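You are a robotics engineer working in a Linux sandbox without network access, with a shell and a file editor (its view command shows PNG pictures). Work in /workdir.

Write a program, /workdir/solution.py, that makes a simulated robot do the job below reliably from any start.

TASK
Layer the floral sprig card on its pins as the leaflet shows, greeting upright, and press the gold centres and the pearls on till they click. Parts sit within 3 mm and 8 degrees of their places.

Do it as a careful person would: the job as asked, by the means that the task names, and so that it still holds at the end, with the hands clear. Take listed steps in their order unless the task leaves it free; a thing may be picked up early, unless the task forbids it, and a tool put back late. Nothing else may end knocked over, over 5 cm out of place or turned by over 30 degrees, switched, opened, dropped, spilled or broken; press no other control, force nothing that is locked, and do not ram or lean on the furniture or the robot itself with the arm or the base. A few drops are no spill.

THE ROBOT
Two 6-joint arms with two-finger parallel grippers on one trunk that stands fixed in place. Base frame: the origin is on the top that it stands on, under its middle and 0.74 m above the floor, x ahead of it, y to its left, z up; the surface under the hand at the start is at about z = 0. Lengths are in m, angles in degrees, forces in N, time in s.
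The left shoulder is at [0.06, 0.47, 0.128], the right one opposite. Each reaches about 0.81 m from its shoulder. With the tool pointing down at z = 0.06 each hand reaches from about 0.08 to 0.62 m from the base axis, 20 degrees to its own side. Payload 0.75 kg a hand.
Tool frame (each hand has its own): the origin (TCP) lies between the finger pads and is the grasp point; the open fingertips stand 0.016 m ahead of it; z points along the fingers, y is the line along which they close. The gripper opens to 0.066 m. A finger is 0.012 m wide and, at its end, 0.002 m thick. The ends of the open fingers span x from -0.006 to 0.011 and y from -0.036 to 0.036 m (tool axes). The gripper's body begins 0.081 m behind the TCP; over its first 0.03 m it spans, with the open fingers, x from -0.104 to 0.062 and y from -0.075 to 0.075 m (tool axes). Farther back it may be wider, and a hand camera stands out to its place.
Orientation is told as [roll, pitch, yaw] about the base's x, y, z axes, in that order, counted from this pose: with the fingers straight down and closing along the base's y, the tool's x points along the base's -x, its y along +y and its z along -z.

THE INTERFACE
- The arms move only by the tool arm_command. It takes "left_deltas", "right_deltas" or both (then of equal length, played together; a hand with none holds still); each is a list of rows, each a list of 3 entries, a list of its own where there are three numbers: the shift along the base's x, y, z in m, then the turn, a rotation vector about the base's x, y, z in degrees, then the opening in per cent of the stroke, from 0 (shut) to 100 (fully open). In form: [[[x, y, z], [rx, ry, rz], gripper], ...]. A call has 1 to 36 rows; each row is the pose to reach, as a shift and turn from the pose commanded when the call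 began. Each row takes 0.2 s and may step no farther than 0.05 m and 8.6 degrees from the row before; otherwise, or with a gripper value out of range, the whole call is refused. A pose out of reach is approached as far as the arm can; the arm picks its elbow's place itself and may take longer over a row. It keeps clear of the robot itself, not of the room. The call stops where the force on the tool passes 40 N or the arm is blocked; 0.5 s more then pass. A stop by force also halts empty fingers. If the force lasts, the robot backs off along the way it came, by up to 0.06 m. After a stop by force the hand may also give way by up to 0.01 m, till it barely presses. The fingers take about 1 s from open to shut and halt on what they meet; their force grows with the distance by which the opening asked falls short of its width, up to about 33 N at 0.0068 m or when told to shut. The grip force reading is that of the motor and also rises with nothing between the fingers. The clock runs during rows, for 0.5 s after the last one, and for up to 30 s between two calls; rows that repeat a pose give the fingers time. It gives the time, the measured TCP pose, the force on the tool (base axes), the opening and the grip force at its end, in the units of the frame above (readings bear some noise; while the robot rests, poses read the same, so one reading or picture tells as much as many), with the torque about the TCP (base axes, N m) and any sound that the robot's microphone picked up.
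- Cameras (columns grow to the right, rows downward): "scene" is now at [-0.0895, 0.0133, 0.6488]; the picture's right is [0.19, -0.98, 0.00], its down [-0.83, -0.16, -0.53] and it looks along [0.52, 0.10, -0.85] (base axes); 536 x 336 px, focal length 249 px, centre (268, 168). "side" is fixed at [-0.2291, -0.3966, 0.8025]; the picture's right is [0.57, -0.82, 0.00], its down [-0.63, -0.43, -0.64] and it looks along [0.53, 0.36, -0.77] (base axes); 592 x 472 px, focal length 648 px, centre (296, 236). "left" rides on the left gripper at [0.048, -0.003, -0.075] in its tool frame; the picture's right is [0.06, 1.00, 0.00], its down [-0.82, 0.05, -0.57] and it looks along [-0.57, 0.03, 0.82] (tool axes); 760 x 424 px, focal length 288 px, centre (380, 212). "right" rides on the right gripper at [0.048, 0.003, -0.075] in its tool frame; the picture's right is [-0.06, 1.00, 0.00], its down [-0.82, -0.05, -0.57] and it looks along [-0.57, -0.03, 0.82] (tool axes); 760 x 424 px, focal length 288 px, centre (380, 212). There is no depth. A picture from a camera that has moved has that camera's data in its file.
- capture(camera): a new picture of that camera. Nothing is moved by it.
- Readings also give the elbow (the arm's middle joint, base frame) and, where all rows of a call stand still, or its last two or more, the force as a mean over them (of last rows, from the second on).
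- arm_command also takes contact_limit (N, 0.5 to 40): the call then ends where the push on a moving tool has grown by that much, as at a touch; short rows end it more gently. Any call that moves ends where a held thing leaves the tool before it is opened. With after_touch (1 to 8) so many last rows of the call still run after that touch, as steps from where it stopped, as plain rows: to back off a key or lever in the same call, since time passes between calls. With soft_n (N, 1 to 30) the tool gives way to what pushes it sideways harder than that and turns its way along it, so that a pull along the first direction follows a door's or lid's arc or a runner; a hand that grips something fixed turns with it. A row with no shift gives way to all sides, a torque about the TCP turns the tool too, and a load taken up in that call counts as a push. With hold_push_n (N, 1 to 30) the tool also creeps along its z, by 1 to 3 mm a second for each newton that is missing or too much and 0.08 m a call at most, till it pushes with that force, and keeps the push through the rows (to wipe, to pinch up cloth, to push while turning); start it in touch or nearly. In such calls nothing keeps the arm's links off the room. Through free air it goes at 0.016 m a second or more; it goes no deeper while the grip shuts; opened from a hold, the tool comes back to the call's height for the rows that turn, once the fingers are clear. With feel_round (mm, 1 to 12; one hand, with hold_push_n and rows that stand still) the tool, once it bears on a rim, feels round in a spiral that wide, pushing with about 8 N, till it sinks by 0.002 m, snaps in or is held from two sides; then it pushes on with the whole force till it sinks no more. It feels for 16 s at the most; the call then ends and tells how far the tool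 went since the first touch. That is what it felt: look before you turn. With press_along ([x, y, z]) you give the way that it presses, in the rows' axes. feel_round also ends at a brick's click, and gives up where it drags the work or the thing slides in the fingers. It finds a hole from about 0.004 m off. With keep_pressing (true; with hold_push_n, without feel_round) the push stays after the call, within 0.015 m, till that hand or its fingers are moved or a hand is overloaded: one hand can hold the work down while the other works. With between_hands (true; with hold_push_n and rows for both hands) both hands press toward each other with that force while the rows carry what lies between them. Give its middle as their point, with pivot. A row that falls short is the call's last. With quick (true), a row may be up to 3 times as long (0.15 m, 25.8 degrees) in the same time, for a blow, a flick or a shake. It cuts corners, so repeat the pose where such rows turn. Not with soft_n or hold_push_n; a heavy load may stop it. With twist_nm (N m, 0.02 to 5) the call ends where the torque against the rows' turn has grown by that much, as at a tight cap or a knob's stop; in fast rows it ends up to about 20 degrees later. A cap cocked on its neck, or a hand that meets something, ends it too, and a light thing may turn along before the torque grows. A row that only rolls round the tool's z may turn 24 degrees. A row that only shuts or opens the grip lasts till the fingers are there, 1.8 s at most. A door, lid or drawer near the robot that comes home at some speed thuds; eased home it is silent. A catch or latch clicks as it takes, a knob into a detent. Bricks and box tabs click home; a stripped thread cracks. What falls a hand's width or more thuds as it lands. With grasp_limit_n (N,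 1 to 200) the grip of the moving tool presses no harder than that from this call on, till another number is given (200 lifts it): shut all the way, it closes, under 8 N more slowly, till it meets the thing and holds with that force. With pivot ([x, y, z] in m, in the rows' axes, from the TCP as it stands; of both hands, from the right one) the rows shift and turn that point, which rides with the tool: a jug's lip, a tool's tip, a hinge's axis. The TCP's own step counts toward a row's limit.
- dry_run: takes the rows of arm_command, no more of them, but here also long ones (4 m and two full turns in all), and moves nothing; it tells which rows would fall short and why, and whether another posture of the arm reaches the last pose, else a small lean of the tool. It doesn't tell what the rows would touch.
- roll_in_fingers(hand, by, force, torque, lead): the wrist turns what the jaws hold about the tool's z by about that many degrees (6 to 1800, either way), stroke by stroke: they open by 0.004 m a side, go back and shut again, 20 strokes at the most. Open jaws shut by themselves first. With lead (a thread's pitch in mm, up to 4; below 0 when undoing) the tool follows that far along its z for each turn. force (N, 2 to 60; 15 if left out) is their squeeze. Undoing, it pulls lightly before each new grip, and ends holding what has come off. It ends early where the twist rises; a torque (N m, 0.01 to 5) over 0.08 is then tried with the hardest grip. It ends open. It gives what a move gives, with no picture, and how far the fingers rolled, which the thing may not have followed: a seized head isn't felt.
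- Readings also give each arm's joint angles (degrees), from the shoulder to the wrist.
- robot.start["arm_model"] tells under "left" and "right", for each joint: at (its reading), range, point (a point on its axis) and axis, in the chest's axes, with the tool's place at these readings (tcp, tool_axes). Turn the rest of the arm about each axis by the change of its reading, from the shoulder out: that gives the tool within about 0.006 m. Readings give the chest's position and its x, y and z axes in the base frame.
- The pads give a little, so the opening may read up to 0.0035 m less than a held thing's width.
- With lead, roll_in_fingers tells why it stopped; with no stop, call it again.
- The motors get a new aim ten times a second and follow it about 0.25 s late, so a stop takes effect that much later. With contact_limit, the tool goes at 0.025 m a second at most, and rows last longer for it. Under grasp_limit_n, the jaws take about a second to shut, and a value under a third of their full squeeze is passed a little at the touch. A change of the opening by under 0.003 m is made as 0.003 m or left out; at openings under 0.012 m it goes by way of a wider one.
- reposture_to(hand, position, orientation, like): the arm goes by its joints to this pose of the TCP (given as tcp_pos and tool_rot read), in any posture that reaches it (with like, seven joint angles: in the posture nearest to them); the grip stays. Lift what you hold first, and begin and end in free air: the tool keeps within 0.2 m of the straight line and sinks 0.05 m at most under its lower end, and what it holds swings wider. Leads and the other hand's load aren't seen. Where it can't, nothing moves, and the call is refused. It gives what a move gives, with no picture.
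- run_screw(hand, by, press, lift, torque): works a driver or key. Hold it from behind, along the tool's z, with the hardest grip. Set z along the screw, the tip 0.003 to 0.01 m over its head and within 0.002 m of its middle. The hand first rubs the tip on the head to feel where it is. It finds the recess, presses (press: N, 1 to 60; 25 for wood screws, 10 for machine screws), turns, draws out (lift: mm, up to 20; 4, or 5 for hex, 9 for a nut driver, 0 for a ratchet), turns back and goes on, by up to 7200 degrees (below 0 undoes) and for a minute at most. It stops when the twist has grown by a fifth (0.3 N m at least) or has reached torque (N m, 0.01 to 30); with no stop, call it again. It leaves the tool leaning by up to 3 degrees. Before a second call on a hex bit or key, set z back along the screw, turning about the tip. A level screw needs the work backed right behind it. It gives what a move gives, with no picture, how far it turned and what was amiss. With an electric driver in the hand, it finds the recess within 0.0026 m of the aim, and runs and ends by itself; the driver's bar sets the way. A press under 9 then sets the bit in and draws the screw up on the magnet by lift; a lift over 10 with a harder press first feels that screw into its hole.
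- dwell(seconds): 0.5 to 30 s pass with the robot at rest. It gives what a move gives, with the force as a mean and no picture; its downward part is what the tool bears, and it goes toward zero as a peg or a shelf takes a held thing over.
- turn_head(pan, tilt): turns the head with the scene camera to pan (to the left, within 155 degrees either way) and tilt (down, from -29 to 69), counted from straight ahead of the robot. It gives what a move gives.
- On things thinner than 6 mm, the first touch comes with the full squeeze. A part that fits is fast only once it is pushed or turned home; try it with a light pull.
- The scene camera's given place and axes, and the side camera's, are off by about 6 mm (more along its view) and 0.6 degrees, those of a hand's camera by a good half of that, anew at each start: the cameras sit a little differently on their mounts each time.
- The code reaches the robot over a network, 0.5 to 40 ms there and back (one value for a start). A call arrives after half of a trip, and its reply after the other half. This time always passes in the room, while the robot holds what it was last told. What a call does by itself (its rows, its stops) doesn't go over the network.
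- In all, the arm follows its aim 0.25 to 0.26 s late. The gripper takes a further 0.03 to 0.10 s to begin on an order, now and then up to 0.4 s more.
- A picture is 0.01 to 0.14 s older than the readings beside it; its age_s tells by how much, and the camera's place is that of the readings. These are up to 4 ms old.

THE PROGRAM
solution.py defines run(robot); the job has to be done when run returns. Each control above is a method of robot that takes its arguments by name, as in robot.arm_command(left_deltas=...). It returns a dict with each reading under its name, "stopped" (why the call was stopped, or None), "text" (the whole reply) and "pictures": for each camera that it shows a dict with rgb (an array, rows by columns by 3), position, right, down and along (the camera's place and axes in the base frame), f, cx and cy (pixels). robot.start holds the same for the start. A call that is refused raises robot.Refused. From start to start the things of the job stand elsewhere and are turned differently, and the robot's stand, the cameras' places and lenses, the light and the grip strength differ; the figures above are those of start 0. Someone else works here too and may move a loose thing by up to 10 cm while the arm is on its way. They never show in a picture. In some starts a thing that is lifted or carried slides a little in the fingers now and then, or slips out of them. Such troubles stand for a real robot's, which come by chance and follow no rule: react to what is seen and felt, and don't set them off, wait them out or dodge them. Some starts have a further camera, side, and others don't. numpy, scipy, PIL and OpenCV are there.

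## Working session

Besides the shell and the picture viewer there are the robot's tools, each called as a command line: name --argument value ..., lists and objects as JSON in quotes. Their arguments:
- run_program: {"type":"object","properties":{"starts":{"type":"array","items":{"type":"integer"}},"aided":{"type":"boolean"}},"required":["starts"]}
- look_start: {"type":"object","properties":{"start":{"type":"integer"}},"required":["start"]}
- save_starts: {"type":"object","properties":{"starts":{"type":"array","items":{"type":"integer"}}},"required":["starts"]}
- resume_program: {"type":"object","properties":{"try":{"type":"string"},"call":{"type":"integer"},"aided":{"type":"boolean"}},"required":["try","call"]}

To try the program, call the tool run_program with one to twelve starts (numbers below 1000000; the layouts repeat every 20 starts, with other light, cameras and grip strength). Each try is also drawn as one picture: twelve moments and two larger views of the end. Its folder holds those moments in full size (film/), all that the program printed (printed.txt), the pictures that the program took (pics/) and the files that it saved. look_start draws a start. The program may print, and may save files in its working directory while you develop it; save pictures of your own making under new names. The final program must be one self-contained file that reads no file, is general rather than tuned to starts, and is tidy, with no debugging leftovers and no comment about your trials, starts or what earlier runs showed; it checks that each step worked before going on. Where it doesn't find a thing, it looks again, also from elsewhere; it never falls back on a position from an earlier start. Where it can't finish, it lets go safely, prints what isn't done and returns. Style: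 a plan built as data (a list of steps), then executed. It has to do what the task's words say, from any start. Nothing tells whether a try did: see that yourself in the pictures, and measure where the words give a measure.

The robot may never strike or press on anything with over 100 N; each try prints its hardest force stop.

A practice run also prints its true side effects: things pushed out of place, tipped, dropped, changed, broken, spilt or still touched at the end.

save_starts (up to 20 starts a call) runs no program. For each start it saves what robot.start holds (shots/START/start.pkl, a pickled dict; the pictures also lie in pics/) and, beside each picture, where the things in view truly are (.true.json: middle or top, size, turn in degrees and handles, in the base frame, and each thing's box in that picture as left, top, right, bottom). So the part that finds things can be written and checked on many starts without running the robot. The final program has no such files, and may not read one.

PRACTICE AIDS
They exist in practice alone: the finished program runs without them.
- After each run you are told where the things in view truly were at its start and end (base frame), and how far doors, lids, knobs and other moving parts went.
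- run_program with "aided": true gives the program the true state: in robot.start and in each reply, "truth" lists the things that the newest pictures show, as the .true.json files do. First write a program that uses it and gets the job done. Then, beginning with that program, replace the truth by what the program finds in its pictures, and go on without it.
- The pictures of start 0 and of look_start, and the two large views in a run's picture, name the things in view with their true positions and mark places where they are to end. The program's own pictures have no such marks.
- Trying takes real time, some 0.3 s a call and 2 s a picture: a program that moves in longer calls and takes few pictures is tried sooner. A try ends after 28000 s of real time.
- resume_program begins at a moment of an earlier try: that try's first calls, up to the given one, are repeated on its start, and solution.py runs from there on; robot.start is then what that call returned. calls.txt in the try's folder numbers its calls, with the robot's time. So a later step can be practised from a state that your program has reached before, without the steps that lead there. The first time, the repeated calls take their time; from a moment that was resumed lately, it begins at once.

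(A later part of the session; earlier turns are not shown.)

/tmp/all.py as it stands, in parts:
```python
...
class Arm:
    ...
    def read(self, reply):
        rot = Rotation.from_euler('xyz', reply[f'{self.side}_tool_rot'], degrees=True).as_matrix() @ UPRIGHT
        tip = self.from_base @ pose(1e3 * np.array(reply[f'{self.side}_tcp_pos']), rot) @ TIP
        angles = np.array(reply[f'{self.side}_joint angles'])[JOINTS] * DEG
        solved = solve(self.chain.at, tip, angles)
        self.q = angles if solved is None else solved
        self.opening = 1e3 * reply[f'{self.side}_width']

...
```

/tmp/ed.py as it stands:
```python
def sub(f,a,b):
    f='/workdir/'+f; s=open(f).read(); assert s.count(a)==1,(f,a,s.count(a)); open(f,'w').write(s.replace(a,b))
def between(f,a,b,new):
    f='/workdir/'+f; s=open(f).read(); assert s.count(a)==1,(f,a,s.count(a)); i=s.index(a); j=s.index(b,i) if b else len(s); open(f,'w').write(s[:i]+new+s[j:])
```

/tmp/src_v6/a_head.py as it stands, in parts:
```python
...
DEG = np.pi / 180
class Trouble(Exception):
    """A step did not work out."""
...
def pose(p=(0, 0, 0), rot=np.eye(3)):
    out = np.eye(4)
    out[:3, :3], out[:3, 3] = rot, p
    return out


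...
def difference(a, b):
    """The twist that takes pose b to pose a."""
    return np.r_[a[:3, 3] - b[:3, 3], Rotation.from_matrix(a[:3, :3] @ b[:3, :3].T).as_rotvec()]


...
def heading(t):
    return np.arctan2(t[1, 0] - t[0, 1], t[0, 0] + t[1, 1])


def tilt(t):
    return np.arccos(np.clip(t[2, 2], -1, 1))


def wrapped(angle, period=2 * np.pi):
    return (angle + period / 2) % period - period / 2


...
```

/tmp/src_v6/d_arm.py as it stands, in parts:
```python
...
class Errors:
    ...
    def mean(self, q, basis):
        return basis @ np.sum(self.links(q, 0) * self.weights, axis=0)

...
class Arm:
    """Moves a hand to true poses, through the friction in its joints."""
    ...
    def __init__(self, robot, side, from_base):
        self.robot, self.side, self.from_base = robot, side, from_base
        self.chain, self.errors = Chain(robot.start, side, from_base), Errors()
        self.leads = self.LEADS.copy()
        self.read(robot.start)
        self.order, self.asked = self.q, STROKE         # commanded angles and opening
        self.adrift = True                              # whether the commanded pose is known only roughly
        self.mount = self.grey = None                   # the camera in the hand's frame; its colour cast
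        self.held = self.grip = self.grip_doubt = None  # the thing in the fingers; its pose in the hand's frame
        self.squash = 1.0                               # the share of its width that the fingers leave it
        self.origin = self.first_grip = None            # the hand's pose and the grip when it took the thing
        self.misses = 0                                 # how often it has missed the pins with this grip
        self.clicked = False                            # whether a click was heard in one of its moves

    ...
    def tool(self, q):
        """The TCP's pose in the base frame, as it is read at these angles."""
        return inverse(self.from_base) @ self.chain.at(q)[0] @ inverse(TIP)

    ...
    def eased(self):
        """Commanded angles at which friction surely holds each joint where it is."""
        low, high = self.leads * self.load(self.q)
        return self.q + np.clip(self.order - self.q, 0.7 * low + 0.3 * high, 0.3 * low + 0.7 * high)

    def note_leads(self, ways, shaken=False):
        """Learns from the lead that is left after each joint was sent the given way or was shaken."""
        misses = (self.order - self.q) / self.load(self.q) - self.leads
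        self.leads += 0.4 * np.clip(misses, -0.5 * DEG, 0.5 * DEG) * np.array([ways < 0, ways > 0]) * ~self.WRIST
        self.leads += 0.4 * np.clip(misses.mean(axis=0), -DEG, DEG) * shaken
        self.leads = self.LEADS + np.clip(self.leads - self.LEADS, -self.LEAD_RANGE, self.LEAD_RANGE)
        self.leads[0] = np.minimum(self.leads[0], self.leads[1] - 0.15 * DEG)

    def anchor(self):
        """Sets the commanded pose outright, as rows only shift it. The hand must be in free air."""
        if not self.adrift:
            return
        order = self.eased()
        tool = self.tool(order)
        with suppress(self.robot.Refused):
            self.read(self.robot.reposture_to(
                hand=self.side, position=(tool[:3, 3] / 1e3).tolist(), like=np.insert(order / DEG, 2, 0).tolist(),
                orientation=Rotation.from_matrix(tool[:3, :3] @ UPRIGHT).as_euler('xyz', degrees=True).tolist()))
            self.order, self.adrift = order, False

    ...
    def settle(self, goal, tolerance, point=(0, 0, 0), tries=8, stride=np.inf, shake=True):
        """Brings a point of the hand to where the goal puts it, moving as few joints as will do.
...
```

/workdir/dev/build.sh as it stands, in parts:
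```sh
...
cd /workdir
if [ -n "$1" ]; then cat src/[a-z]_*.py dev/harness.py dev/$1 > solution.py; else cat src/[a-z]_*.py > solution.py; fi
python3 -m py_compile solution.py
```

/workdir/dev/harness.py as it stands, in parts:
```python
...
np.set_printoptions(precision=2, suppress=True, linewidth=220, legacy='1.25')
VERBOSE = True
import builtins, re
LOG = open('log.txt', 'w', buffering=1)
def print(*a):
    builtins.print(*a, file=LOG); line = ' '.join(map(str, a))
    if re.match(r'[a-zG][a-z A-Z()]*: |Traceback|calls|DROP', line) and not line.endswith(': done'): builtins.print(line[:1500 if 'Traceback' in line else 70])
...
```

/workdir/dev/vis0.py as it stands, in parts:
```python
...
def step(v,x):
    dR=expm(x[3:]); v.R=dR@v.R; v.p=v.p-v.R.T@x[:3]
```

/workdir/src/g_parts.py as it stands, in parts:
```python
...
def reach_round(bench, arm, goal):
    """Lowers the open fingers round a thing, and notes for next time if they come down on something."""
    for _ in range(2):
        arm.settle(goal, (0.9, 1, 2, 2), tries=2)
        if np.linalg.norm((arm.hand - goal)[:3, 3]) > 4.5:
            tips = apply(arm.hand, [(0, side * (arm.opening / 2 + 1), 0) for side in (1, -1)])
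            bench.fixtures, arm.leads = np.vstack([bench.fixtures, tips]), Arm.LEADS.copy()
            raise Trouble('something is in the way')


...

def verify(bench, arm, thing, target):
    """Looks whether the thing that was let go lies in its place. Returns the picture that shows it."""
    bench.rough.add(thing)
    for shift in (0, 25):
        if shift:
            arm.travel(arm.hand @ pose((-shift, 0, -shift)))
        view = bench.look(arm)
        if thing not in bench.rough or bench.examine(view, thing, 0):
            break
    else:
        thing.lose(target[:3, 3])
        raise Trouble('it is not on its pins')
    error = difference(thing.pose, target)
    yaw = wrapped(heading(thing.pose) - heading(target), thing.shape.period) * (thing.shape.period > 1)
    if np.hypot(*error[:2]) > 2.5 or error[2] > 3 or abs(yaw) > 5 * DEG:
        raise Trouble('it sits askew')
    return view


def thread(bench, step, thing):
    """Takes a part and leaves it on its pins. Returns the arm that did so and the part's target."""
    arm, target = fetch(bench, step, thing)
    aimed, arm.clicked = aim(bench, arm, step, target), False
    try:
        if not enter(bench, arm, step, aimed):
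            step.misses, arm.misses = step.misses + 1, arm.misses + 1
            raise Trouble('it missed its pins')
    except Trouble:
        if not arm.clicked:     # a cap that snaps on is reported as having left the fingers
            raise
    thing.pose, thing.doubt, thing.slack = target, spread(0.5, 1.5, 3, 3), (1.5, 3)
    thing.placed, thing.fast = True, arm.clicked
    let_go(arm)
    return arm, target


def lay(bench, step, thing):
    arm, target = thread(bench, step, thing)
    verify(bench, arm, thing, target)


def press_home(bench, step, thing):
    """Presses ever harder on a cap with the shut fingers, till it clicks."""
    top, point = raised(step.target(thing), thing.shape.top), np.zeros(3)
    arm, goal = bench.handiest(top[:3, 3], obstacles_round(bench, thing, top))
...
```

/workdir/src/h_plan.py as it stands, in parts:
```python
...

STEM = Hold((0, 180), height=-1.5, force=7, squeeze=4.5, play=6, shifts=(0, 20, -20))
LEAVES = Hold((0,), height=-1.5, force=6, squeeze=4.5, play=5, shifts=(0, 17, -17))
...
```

```bash
cd /workdir; cat > /tmp/e5.py <<'E'
exec(open('/tmp/ed.py').read())
sub('src/h_plan.py', "play=6, shifts=(0, 20, -20))", "play=6)")
E
python3 /tmp/e5.py; sed -n 211,222p runs/029_start23/log.txt | cut -c1-200; sed -n 228,264p runs/029_start23/log.txt | cut -c1-200;  sed -n 271,282p runs/029_start23/log.txt | cut -c1-200; sed -n 305,336p runs/029_start23/log.txt | cut -c1-200
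```

```text
   locate large pink [-42.   9.] True [-43.1   5.1  21. ] up [-0.02  0.    1.  ] yaw -15 (1, 3) truth [([-42.0, 4.0, 26.0], -15.0, 0, [0.021, 0.031])] cpu 3
 grasp large pink right at [-43.1   5.1  21. ] yaw -69 lean 0 width 43.5
  look 84 call 320 r at [-44.   6.  55.] innov [-0.03 -0.38  0.14] hits 851 / 925
   examine large pink True 120 125 moved [ 0.  0. -0.] to [-43.2   5.2  20.5] [  0.2   0.4 -14.8]
  look 85 call 322 r at [-46.   5.  29.] innov [-0.06 -0.12 -0.11] hits 746 / 859
  settle True xy [1.3 1.1 1.3 0.8] z [-4.9  5.4  2.  -0.4] rot [ 0.6  1.2 -0.1] F [-15.   5.  -2.]
   call 327 ['stopped in row 2 (right hand): the held thing left the tool; the commanded pose is now the measured one']
  squeezed (12, 38.495289073197924) opening 37.9 pinch 0.9
  settle False xy [0.  3.  2.5 1.9 1.  2.2 1.4 3.1 1.  1.3] z [19.   6.9 -4.1 -4.7 -5.2 -6.8 -7.4 -7.8 -6.9 -6. ] rot [-0.  -0.7  0.1] F [ 9. -4.  1.]
  look 86 call 339 r at [-49.   7.  77.] innov [ 0.39 -0.09 -0.41] hits 693 / 899 grip [ 0.58 -1.43  4.26] is [-47.8    7.23  72.56] [  0.4   2.  -14.8] 33 134
large pink (pink pin): it is not in the fingers
  TROUBLE truth [([-42.0, 4.0, 26.0], -12.0, 0, [0.022, 0.031])]
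   locate large pink [-48.   7.] True [-42.7   5.3  20.6] up [0. 0. 1.] yaw 60 (1, 3) truth [([-42.0, 4.0, 26.0], -12.0, 0, [0.022, 0.031])] cpu 3
 grasp large pink left at [-42.7   5.3  20.6] yaw 114 lean 6 width 43.5
  look 90 call 348 l at [-42.   4.  55.] innov [-0.34 -0.03 -0.46] hits 540 / 670
   examine large pink True 120 125 moved [ 0. -0. -0.] to [-42.6   5.   20.2] [-0.   0.6 59.7]
  look 91 call 350 l at [-40.   5.  27.] innov [-0.21  0.01 -0.09] hits 404 / 531
  settle False xy [3.6 1.6 0.6 0.9 0.6] z [-3.3  1.5  1.4  1.1  1.1] rot [ 0.2 -0.8  1. ] F [ 4.  1. -3.]
   call 356 ['stopped in row 2 (left hand): the held thing left the tool; the commanded pose is now the measured one']
  squeezed (12, 38.495289073197924) opening 38.7 pinch 6.5
   call 360 ['stopped in row 1 (left hand): the held thing left the tool; the commanded pose is now the measured one']
large pink (pink pin): the left arm was stopped: stopped in row 1 (left hand): the held thing left the tool; the commanded pose is now the measured one
  TROUBLE truth [([-42.0, 4.0, 26.0], -12.0, 0, [0.022, 0.031])]
CHECKPOINT 360 step 5 clock 529.5
  settle True xy [0.  1.5 2.1 1.6] z [18.1 10.3  4.5  0.4] rot [-0.3  0.9  0.2] F [ 1.  1. -6.]
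CHECKPOINT 364 step 5 clock 533.4
 grasp large pink left at [-42.6   5.   20.2] yaw 114 lean 6 width 43.5
  look 92 call 366 l at [-45.   5.  63.] innov [ 0.01 -0.06  0.37] hits 515 / 701
   examine large pink True 117 125 moved [-0.2  0.1  0. ] to [-43.    5.2  20.2] [-0.   0.6 57.5]
  look 93 call 368 l at [-43.   5.  38.] innov [ 0.   -0.03 -0.24] hits 460 / 590
  settle True xy [1.6 0.4 0.6 1.7 0.6] z [-14.1  -6.   -2.6  -1.9  -0.8] rot [ 0.3 -0.7 -0. ] F [-1. -0.  1.]
   call 374 ['stopped in row 2 (left hand): the held thing left the tool; the commanded pose is now the measured one']
  squeezed (12, 38.495289073197924) opening 38.7 pinch 3.7
   call 376 ['stopped in row 1 (left hand): the held thing left the tool; the commanded pose is now the measured one']
large pink (pink pin): the left arm was stopped: stopped in row 1 (left hand): the held thing left the tool; the commanded pose is now the measured one
  TROUBLE truth [([-42.0, 5.0, 26.0], -14.0, 0, [0.021, 0.031])]
CHECKPOINT 376 step 5 clock 547.6
  settle True xy [0.  1.2 1.1 0.7 0.5] z [16.3  9.8  5.2  2.7 -1.4] rot [-0.4  1.2  0.2] F [ 6.  3. -4.]
CHECKPOINT 381 step 5 clock 552.4
 grasp large pink left at [-43.1   5.2  20.2] yaw 111 lean 6 width 43.5
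  look 94 call 384 l at [-46.   3.  54.] innov [-0.54 -0.1  -0.17] hits 503 / 616
   examine large pink True 119 125 moved [ 0.1 -0.  -0. ] to [-42.8   5.1  20.2] [-0.   0.6 56.6]
  look 95 call 386 l at [-44.   4.  25.] innov [-0.    0.16  0.18] hits 416 / 524
  settle False xy [0.4 1.4 1.4 1.6 0.9] z [-1.4  3.8  4.   3.5  2.7] rot [ 0.2 -0.2  0.7] F [10.  2. -5.]
   call 392 ['stopped in row 2 (left hand): the held thing left the tool; the commanded pose is now the measured one']
  squeezed (12, 38.495289073197924) opening 37.4 pinch 1.7
  settle True xy [0.  0.4 0.3 0.2 0.8] z [19.3 12.1  7.5  4.8 -0.5] rot [-0.4  1.   0.1] F [ 7.  1. -5.]
  look 96 call 399 l at [-45.   5.  65.] innov [-0.01 -0.23  0.01] hits 379 / 591 grip [-0.64  1.43  1.11] is [-43.41   5.44  64.13] [-1.1 -0.4 56.6] 20 121
large pink (pink pin): it is not in the fingers
   locate large pink [-43.   6.] True [-42.8   5.   20.7] up [0. 0. 1.] yaw 54 (1, 3) truth [([-42.0, 4.0, 26.0], -18.0, 0, [0.021, 0.031])] cpu 3
 grasp large pink right at [-42.8   5.   20.7] yaw -72 lean 0 width 43.5
  look 100 call 408 r at [-42.   3.  52.] innov [ 0.33  0.16 -0.34] hits 864 / 951
   examine large pink True 120 125 moved [-0.  0. -0.] to [-43.    5.3  20.4] [ 0.3 -0.3 54. ]
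  look 101 call 410 r at [-44.   7.  25.] innov [ 0.34 -0.38 -0.3 ] hits 758 / 861
  settle False xy [2.3 1.8 0.2 2.  2.7] z [-1.2  5.2  2.8  0.  -3.8] rot [ 0.6 -0.1 -0.2] F [ 4. -1. -1.]
   call 416 ['stopped in row 1 (right hand): the held thing left the tool; the commanded pose is now the measured one']
  squeezed (12, 38.495289073197924) opening 38.7 pinch 0.5
  settle False xy [0.  3.2 3.8 1.1 3.1 1.6 1.4 1.1 1.2 1.2] z [19.1  8.9 -2.6 -3.3 -7.2 -8.6 -9.1 -8.8 -8.7 -8.3] rot [-0.5 -1.2  0.2] F [10. -4.  1.]
  look 102 call 429 r at [-50.  10.  81.] innov [-0.03  0.15  0.44] hits 671 / 915 grip [ 5.03 -1.43  7.95] is [-47.4    5.85  72.73] [ 2.   0.2 53.7] 27 146
large pink (pink pin): it is not in the fingers
  TROUBLE truth [([-42.0, 4.0, 26.0], -3.0, 0, [0.022, 0.031])]
   locate large pink [-48.   6.] True [-42.8   5.2  20.7] up [0.01 0.   1.  ] yaw 4 (1, 3) truth [([-42.0, 5.0, 26.0], 4.0, 0, [0.021, 0.031])] cpu 3
 grasp large pink right at [-42.8   5.2  20.7] yaw -50 lean 0 width 43.5
  look 112 call 456 r at [-43.   5.  54.] innov [0.25 0.28 0.13] hits 734 / 807
   examine large pink True 121 125 moved [-0.  0. -0.] to [-43.    5.4  20.4] [0.8 0.5 4.3]
  look 113 call 458 r at [-44.   3.  29.] innov [ 0.16 -0.11 -0.16] hits 670 / 760
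  settle True xy [1.  0.6 0.7] z [-5.   2.1  0.5] rot [-0.2 -0.1  0.1] F [ 2. -0. -5.]
   call 462 ['stopped in row 2 (right hand): the held thing left the tool; the commanded pose is now the measured one']
  squeezed (12, 38.495289073197924) opening 41.8 pinch 12.0
  settle True xy [0.  1.2 1.6] z [19.1 11.1  2.2] rot [-0.4 -1.1 -0.1] F [-4.  1. -7.]
  look 114 call 467 r at [-51.   6.  65.] innov [-0.   -0.32  0.15] hits 673 / 795 grip [ 1.42 -2.03  3.94] is [-48.36   6.5   61.32] [ 1.9 -1.6  5.6] 103 125
  look 115 call 470 r at [-45.   3.  49.] innov [1.11 0.17 0.37] hits 389 / 481 grip [ 1.62 -2.08  3.61] is [-44.07   5.12  45.47] [ 0.5  0.1 71.9] 111 124
  settle True xy [0.3 0.3 0.7 0.9 0.6 0.2] z [-5.5  2.4  2.3  0.9  1.5  0.3] rot [0.3 0.7 0.1] F [-1.  0. -5.]
  look 116 call 476 r at [-45.   3.  43.] innov [-0.18  0.44 -0.29] hits 390 / 468 grip [ 1.71 -2.09  3.4 ] is [-43.99   5.66  39.6 ] [-0.2 -0.3 71.9] 109 124
  settle False xy [0.4 0.8 0.9 1.  0.7 1.1 0.6] z [ 0.  -1.7  1.2 -0.2 -0.5 -1.1 -0.7] rot [ 0.1  1.3 -0.1] F [ 7. -3.  1.]
  look 117 call 483 r at [-45.   3.  44.] innov [ 0.57 -0.47 -0.21] hits 386 / 464 grip [ 1.81 -2.1   3.24] is [-43.67   5.24  40.21] [-1.  -0.3 72.2] 108 124
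  settle True xy [0.2] z [-0.2] rot [ 0.2  1.7 -0.2] F [ 7. -3.  1.]
  look 118 call 485 r at [-44.   3.  38.] innov [-0.87  0.24  3.26] hits 349 / 439 grip [ 1.99 -2.14  2.63] is [-43.15   5.2   35.27] [-1.6 -0.7 72.3] 92 121
  look 119 call 487 r at [-43.   3.  31.] innov [ 0.75 -0.18 -3.02] hits 379 / 434 grip [ 2.32 -2.1   2.5 ] is [-41.4    4.99  28.25] [-3.7 -1.1 72.4] 108 121
  settle True xy [0.  0.3 1.7] z [6.  3.7 1.8] rot [ 0.1  0.3 -0.1] F [-3.  2. -4.]
   examine large pink True 122 125 moved [ 0.6 -0.3 -1.3] to [-42.4   4.7  20.6] [-0.1  0.5 72.1]
  look 120 call 493 r at [-41.   2.  61.] innov [-0.11  0.27  0.1 ] hits 476 / 688
PLACED large pink [ 0.6 -0.3 -1.3] 0.1 truth [([-43.0, 5.0, 26.0], 72.0, 0, [0.021, 0.031])]
large pink (pink pin): done
CHECKPOINT 493 step 6 clock 683.9
 grasp large orange right at [215.7 -40.5  21. ] yaw -18 lean 0 width 37.8
  look 121 call 495 r at [213. -37.  61.] innov [-0.22  0.28  0.16] hits 1032 / 1363
   examine large orange True 80 85 moved [ 0.1 -0.   0. ] to [216.  -40.6  21. ] [-0. -0.  0.]
  look 122 call 497 r at [213. -38.  31.] innov [-0.33  0.58  0.27] hits 691 / 1000
  settle True xy [3.8 0.7] z [-6.7  0.4] rot [0.4 1.2 0.3] F [ 7. -3.  0.]
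   call 500 ['stopped in row 1 (right hand): the held thing left the tool; the commanded pose is now the measured one']
  squeezed (12, 32.76805474312101) opening 31.8 pinch 1.7
  settle True xy [0.  0.6] z [8.  1.9] rot [-0.4 -0.7  0. ] F [-2.  2. -7.]
```

```bash
cd /workdir; cat > /tmp/e6.py <<'E'
exec(open('/tmp/ed.py').read())
sub('src/d_arm.py', "        self.leads = self.LEADS.copy()\n", "        self.leads = self.sure_leads = self.LEADS       # as now learnt, and as learnt while not adrift\n")
between('src/d_arm.py', "        self.leads += 0.4 * np.clip(misses, ", "    def anchor(self):", '''        leads = self.leads + 0.4 * np.clip(misses, -0.5 * DEG, 0.5 * DEG) * np.array([ways < 0, ways > 0]) * ~self.WRIST
        leads += 0.4 * np.clip(misses.mean(axis=0), -DEG, DEG) * shaken
        self.leads = self.LEADS + np.clip(leads - self.LEADS, -self.LEAD_RANGE, self.LEAD_RANGE)
        self.leads[0] = np.minimum(self.leads[0], self.leads[1] - 0.15 * DEG)
        if not self.adrift:
            self.sure_leads = self.leads

''')
sub('src/d_arm.py', "        order = self.eased()\n        tool = self.tool(order)\n", "        self.leads = self.sure_leads\n        order = self.eased()\n        tool = self.tool(order)\n")
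sub('src/g_parts.py', "bench.fixtures, arm.leads = np.vstack([bench.fixtures, tips]), Arm.LEADS.copy()", "bench.fixtures, arm.leads = np.vstack([bench.fixtures, tips]), leads")
sub('src/g_parts.py', "    for _ in range(2):\n        arm.settle(goal, (0.9", "    leads = arm.leads\n    for _ in range(2):\n        arm.settle(goal, (0.9")
between('src/g_parts.py', "    error = difference(thing.pose, target)\n", "def thread(", '''    if not sits_right(thing, target):
        raise Trouble('it sits askew')
    return view


''')
sub('src/g_parts.py', "def verify(bench, arm, thing, target):", '''def sits_right(thing, target):
    x, y, z = (thing.pose - target)[:3, 3]
    yaw = wrapped(heading(thing.pose) - heading(target), thing.shape.period)
    return np.hypot(x, y) < 2.5 and abs(z) < 3.5 and abs(yaw) < 5 * DEG and thing.pose[2, 2] > np.cos(12 * DEG)


def verify(bench, arm, thing, target):''')
sub('src/g_parts.py', '''def lay(bench, step, thing):
    arm, target = thread(bench, step, thing)
    verify(bench, arm, thing, target)
''', '''def lay(bench, step, thing):
    """Lays a cut-out on its pins, unless it has fallen into place."""
    if sits_right(thing, step.target(thing)) and not thing.shape.printed:
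        thing.placed = True
    else:
        arm, target = thread(bench, step, thing)
        verify(bench, arm, thing, target)
''')
sub('src/a_head.py', '''def tilt(t):
    return np.arccos(np.clip(t[2, 2], -1, 1))


''', '')
sub('dev/harness.py', "VERBOSE = True\n", "VERBOSE = True\ndef tilt(t): return np.arccos(np.clip(t[2, 2], -1, 1))\n")
E
python3 /tmp/e6.py; grep -n "tilt(" src/*.py; grep -h "examine" runs/028*/printed.txt | python3 -c "
import sys,re,numpy as np
Z=[]
for l in sys.stdin:
    m=re.match(r'   examine (\D+?\d?) True \d+ \d+ moved \[(.*?)\] to \[(.*?)\] \[(.*?)\]',l)
    if m:
        p=np.array(m[3].split(),float); a=np.array(m[4].split(),float); mv=np.array(m[2].split(),float)
        if abs(p[0])<60 and abs(p[1])<50: Z.append((mv[2],np.hypot(*a[:2])))
Z=np.array(Z); print(len(Z),np.percentile(Z,[0,1,50,99,100],axis=0).T)
"
```

```text
119 [[-2.5        -1.828      -0.5         0.5         0.6       ]
 [ 0.          0.1         0.89442719  1.9021564   2.36008474]]
```

```bash
cd /workdir; cat > /tmp/e7.py <<'E'
exec(open('/tmp/ed.py').read())
sub('src/g_parts.py', "            bench.fixtures, arm.leads = np.vstack([bench.fixtures, tips]), leads\n", "            bench.fixtures = np.vstack([bench.fixtures, tips])\n            arm.leads = arm.sure_leads = Arm.LEADS      # what a blocked arm learns is wrong\n")
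sub('src/g_parts.py', "    leads = arm.leads\n", "")
E
python3 /tmp/e7.py; dev/build.sh all.py; python3 dev/lint.py; cat dev/fake.py | head -5
```

```text
undefined self in top
unused globals set()
unused attrs set()
unknown attrs set()
lines 1883 long []
exec(open('/workdir/dev/lib.py').read())
class Fake:
    Refused=KeyError
    def __init__(s,k): s.start=pickle.load(open(f'/workdir/shots/{k}/start.pkl','rb'))
def from_base(k):
```

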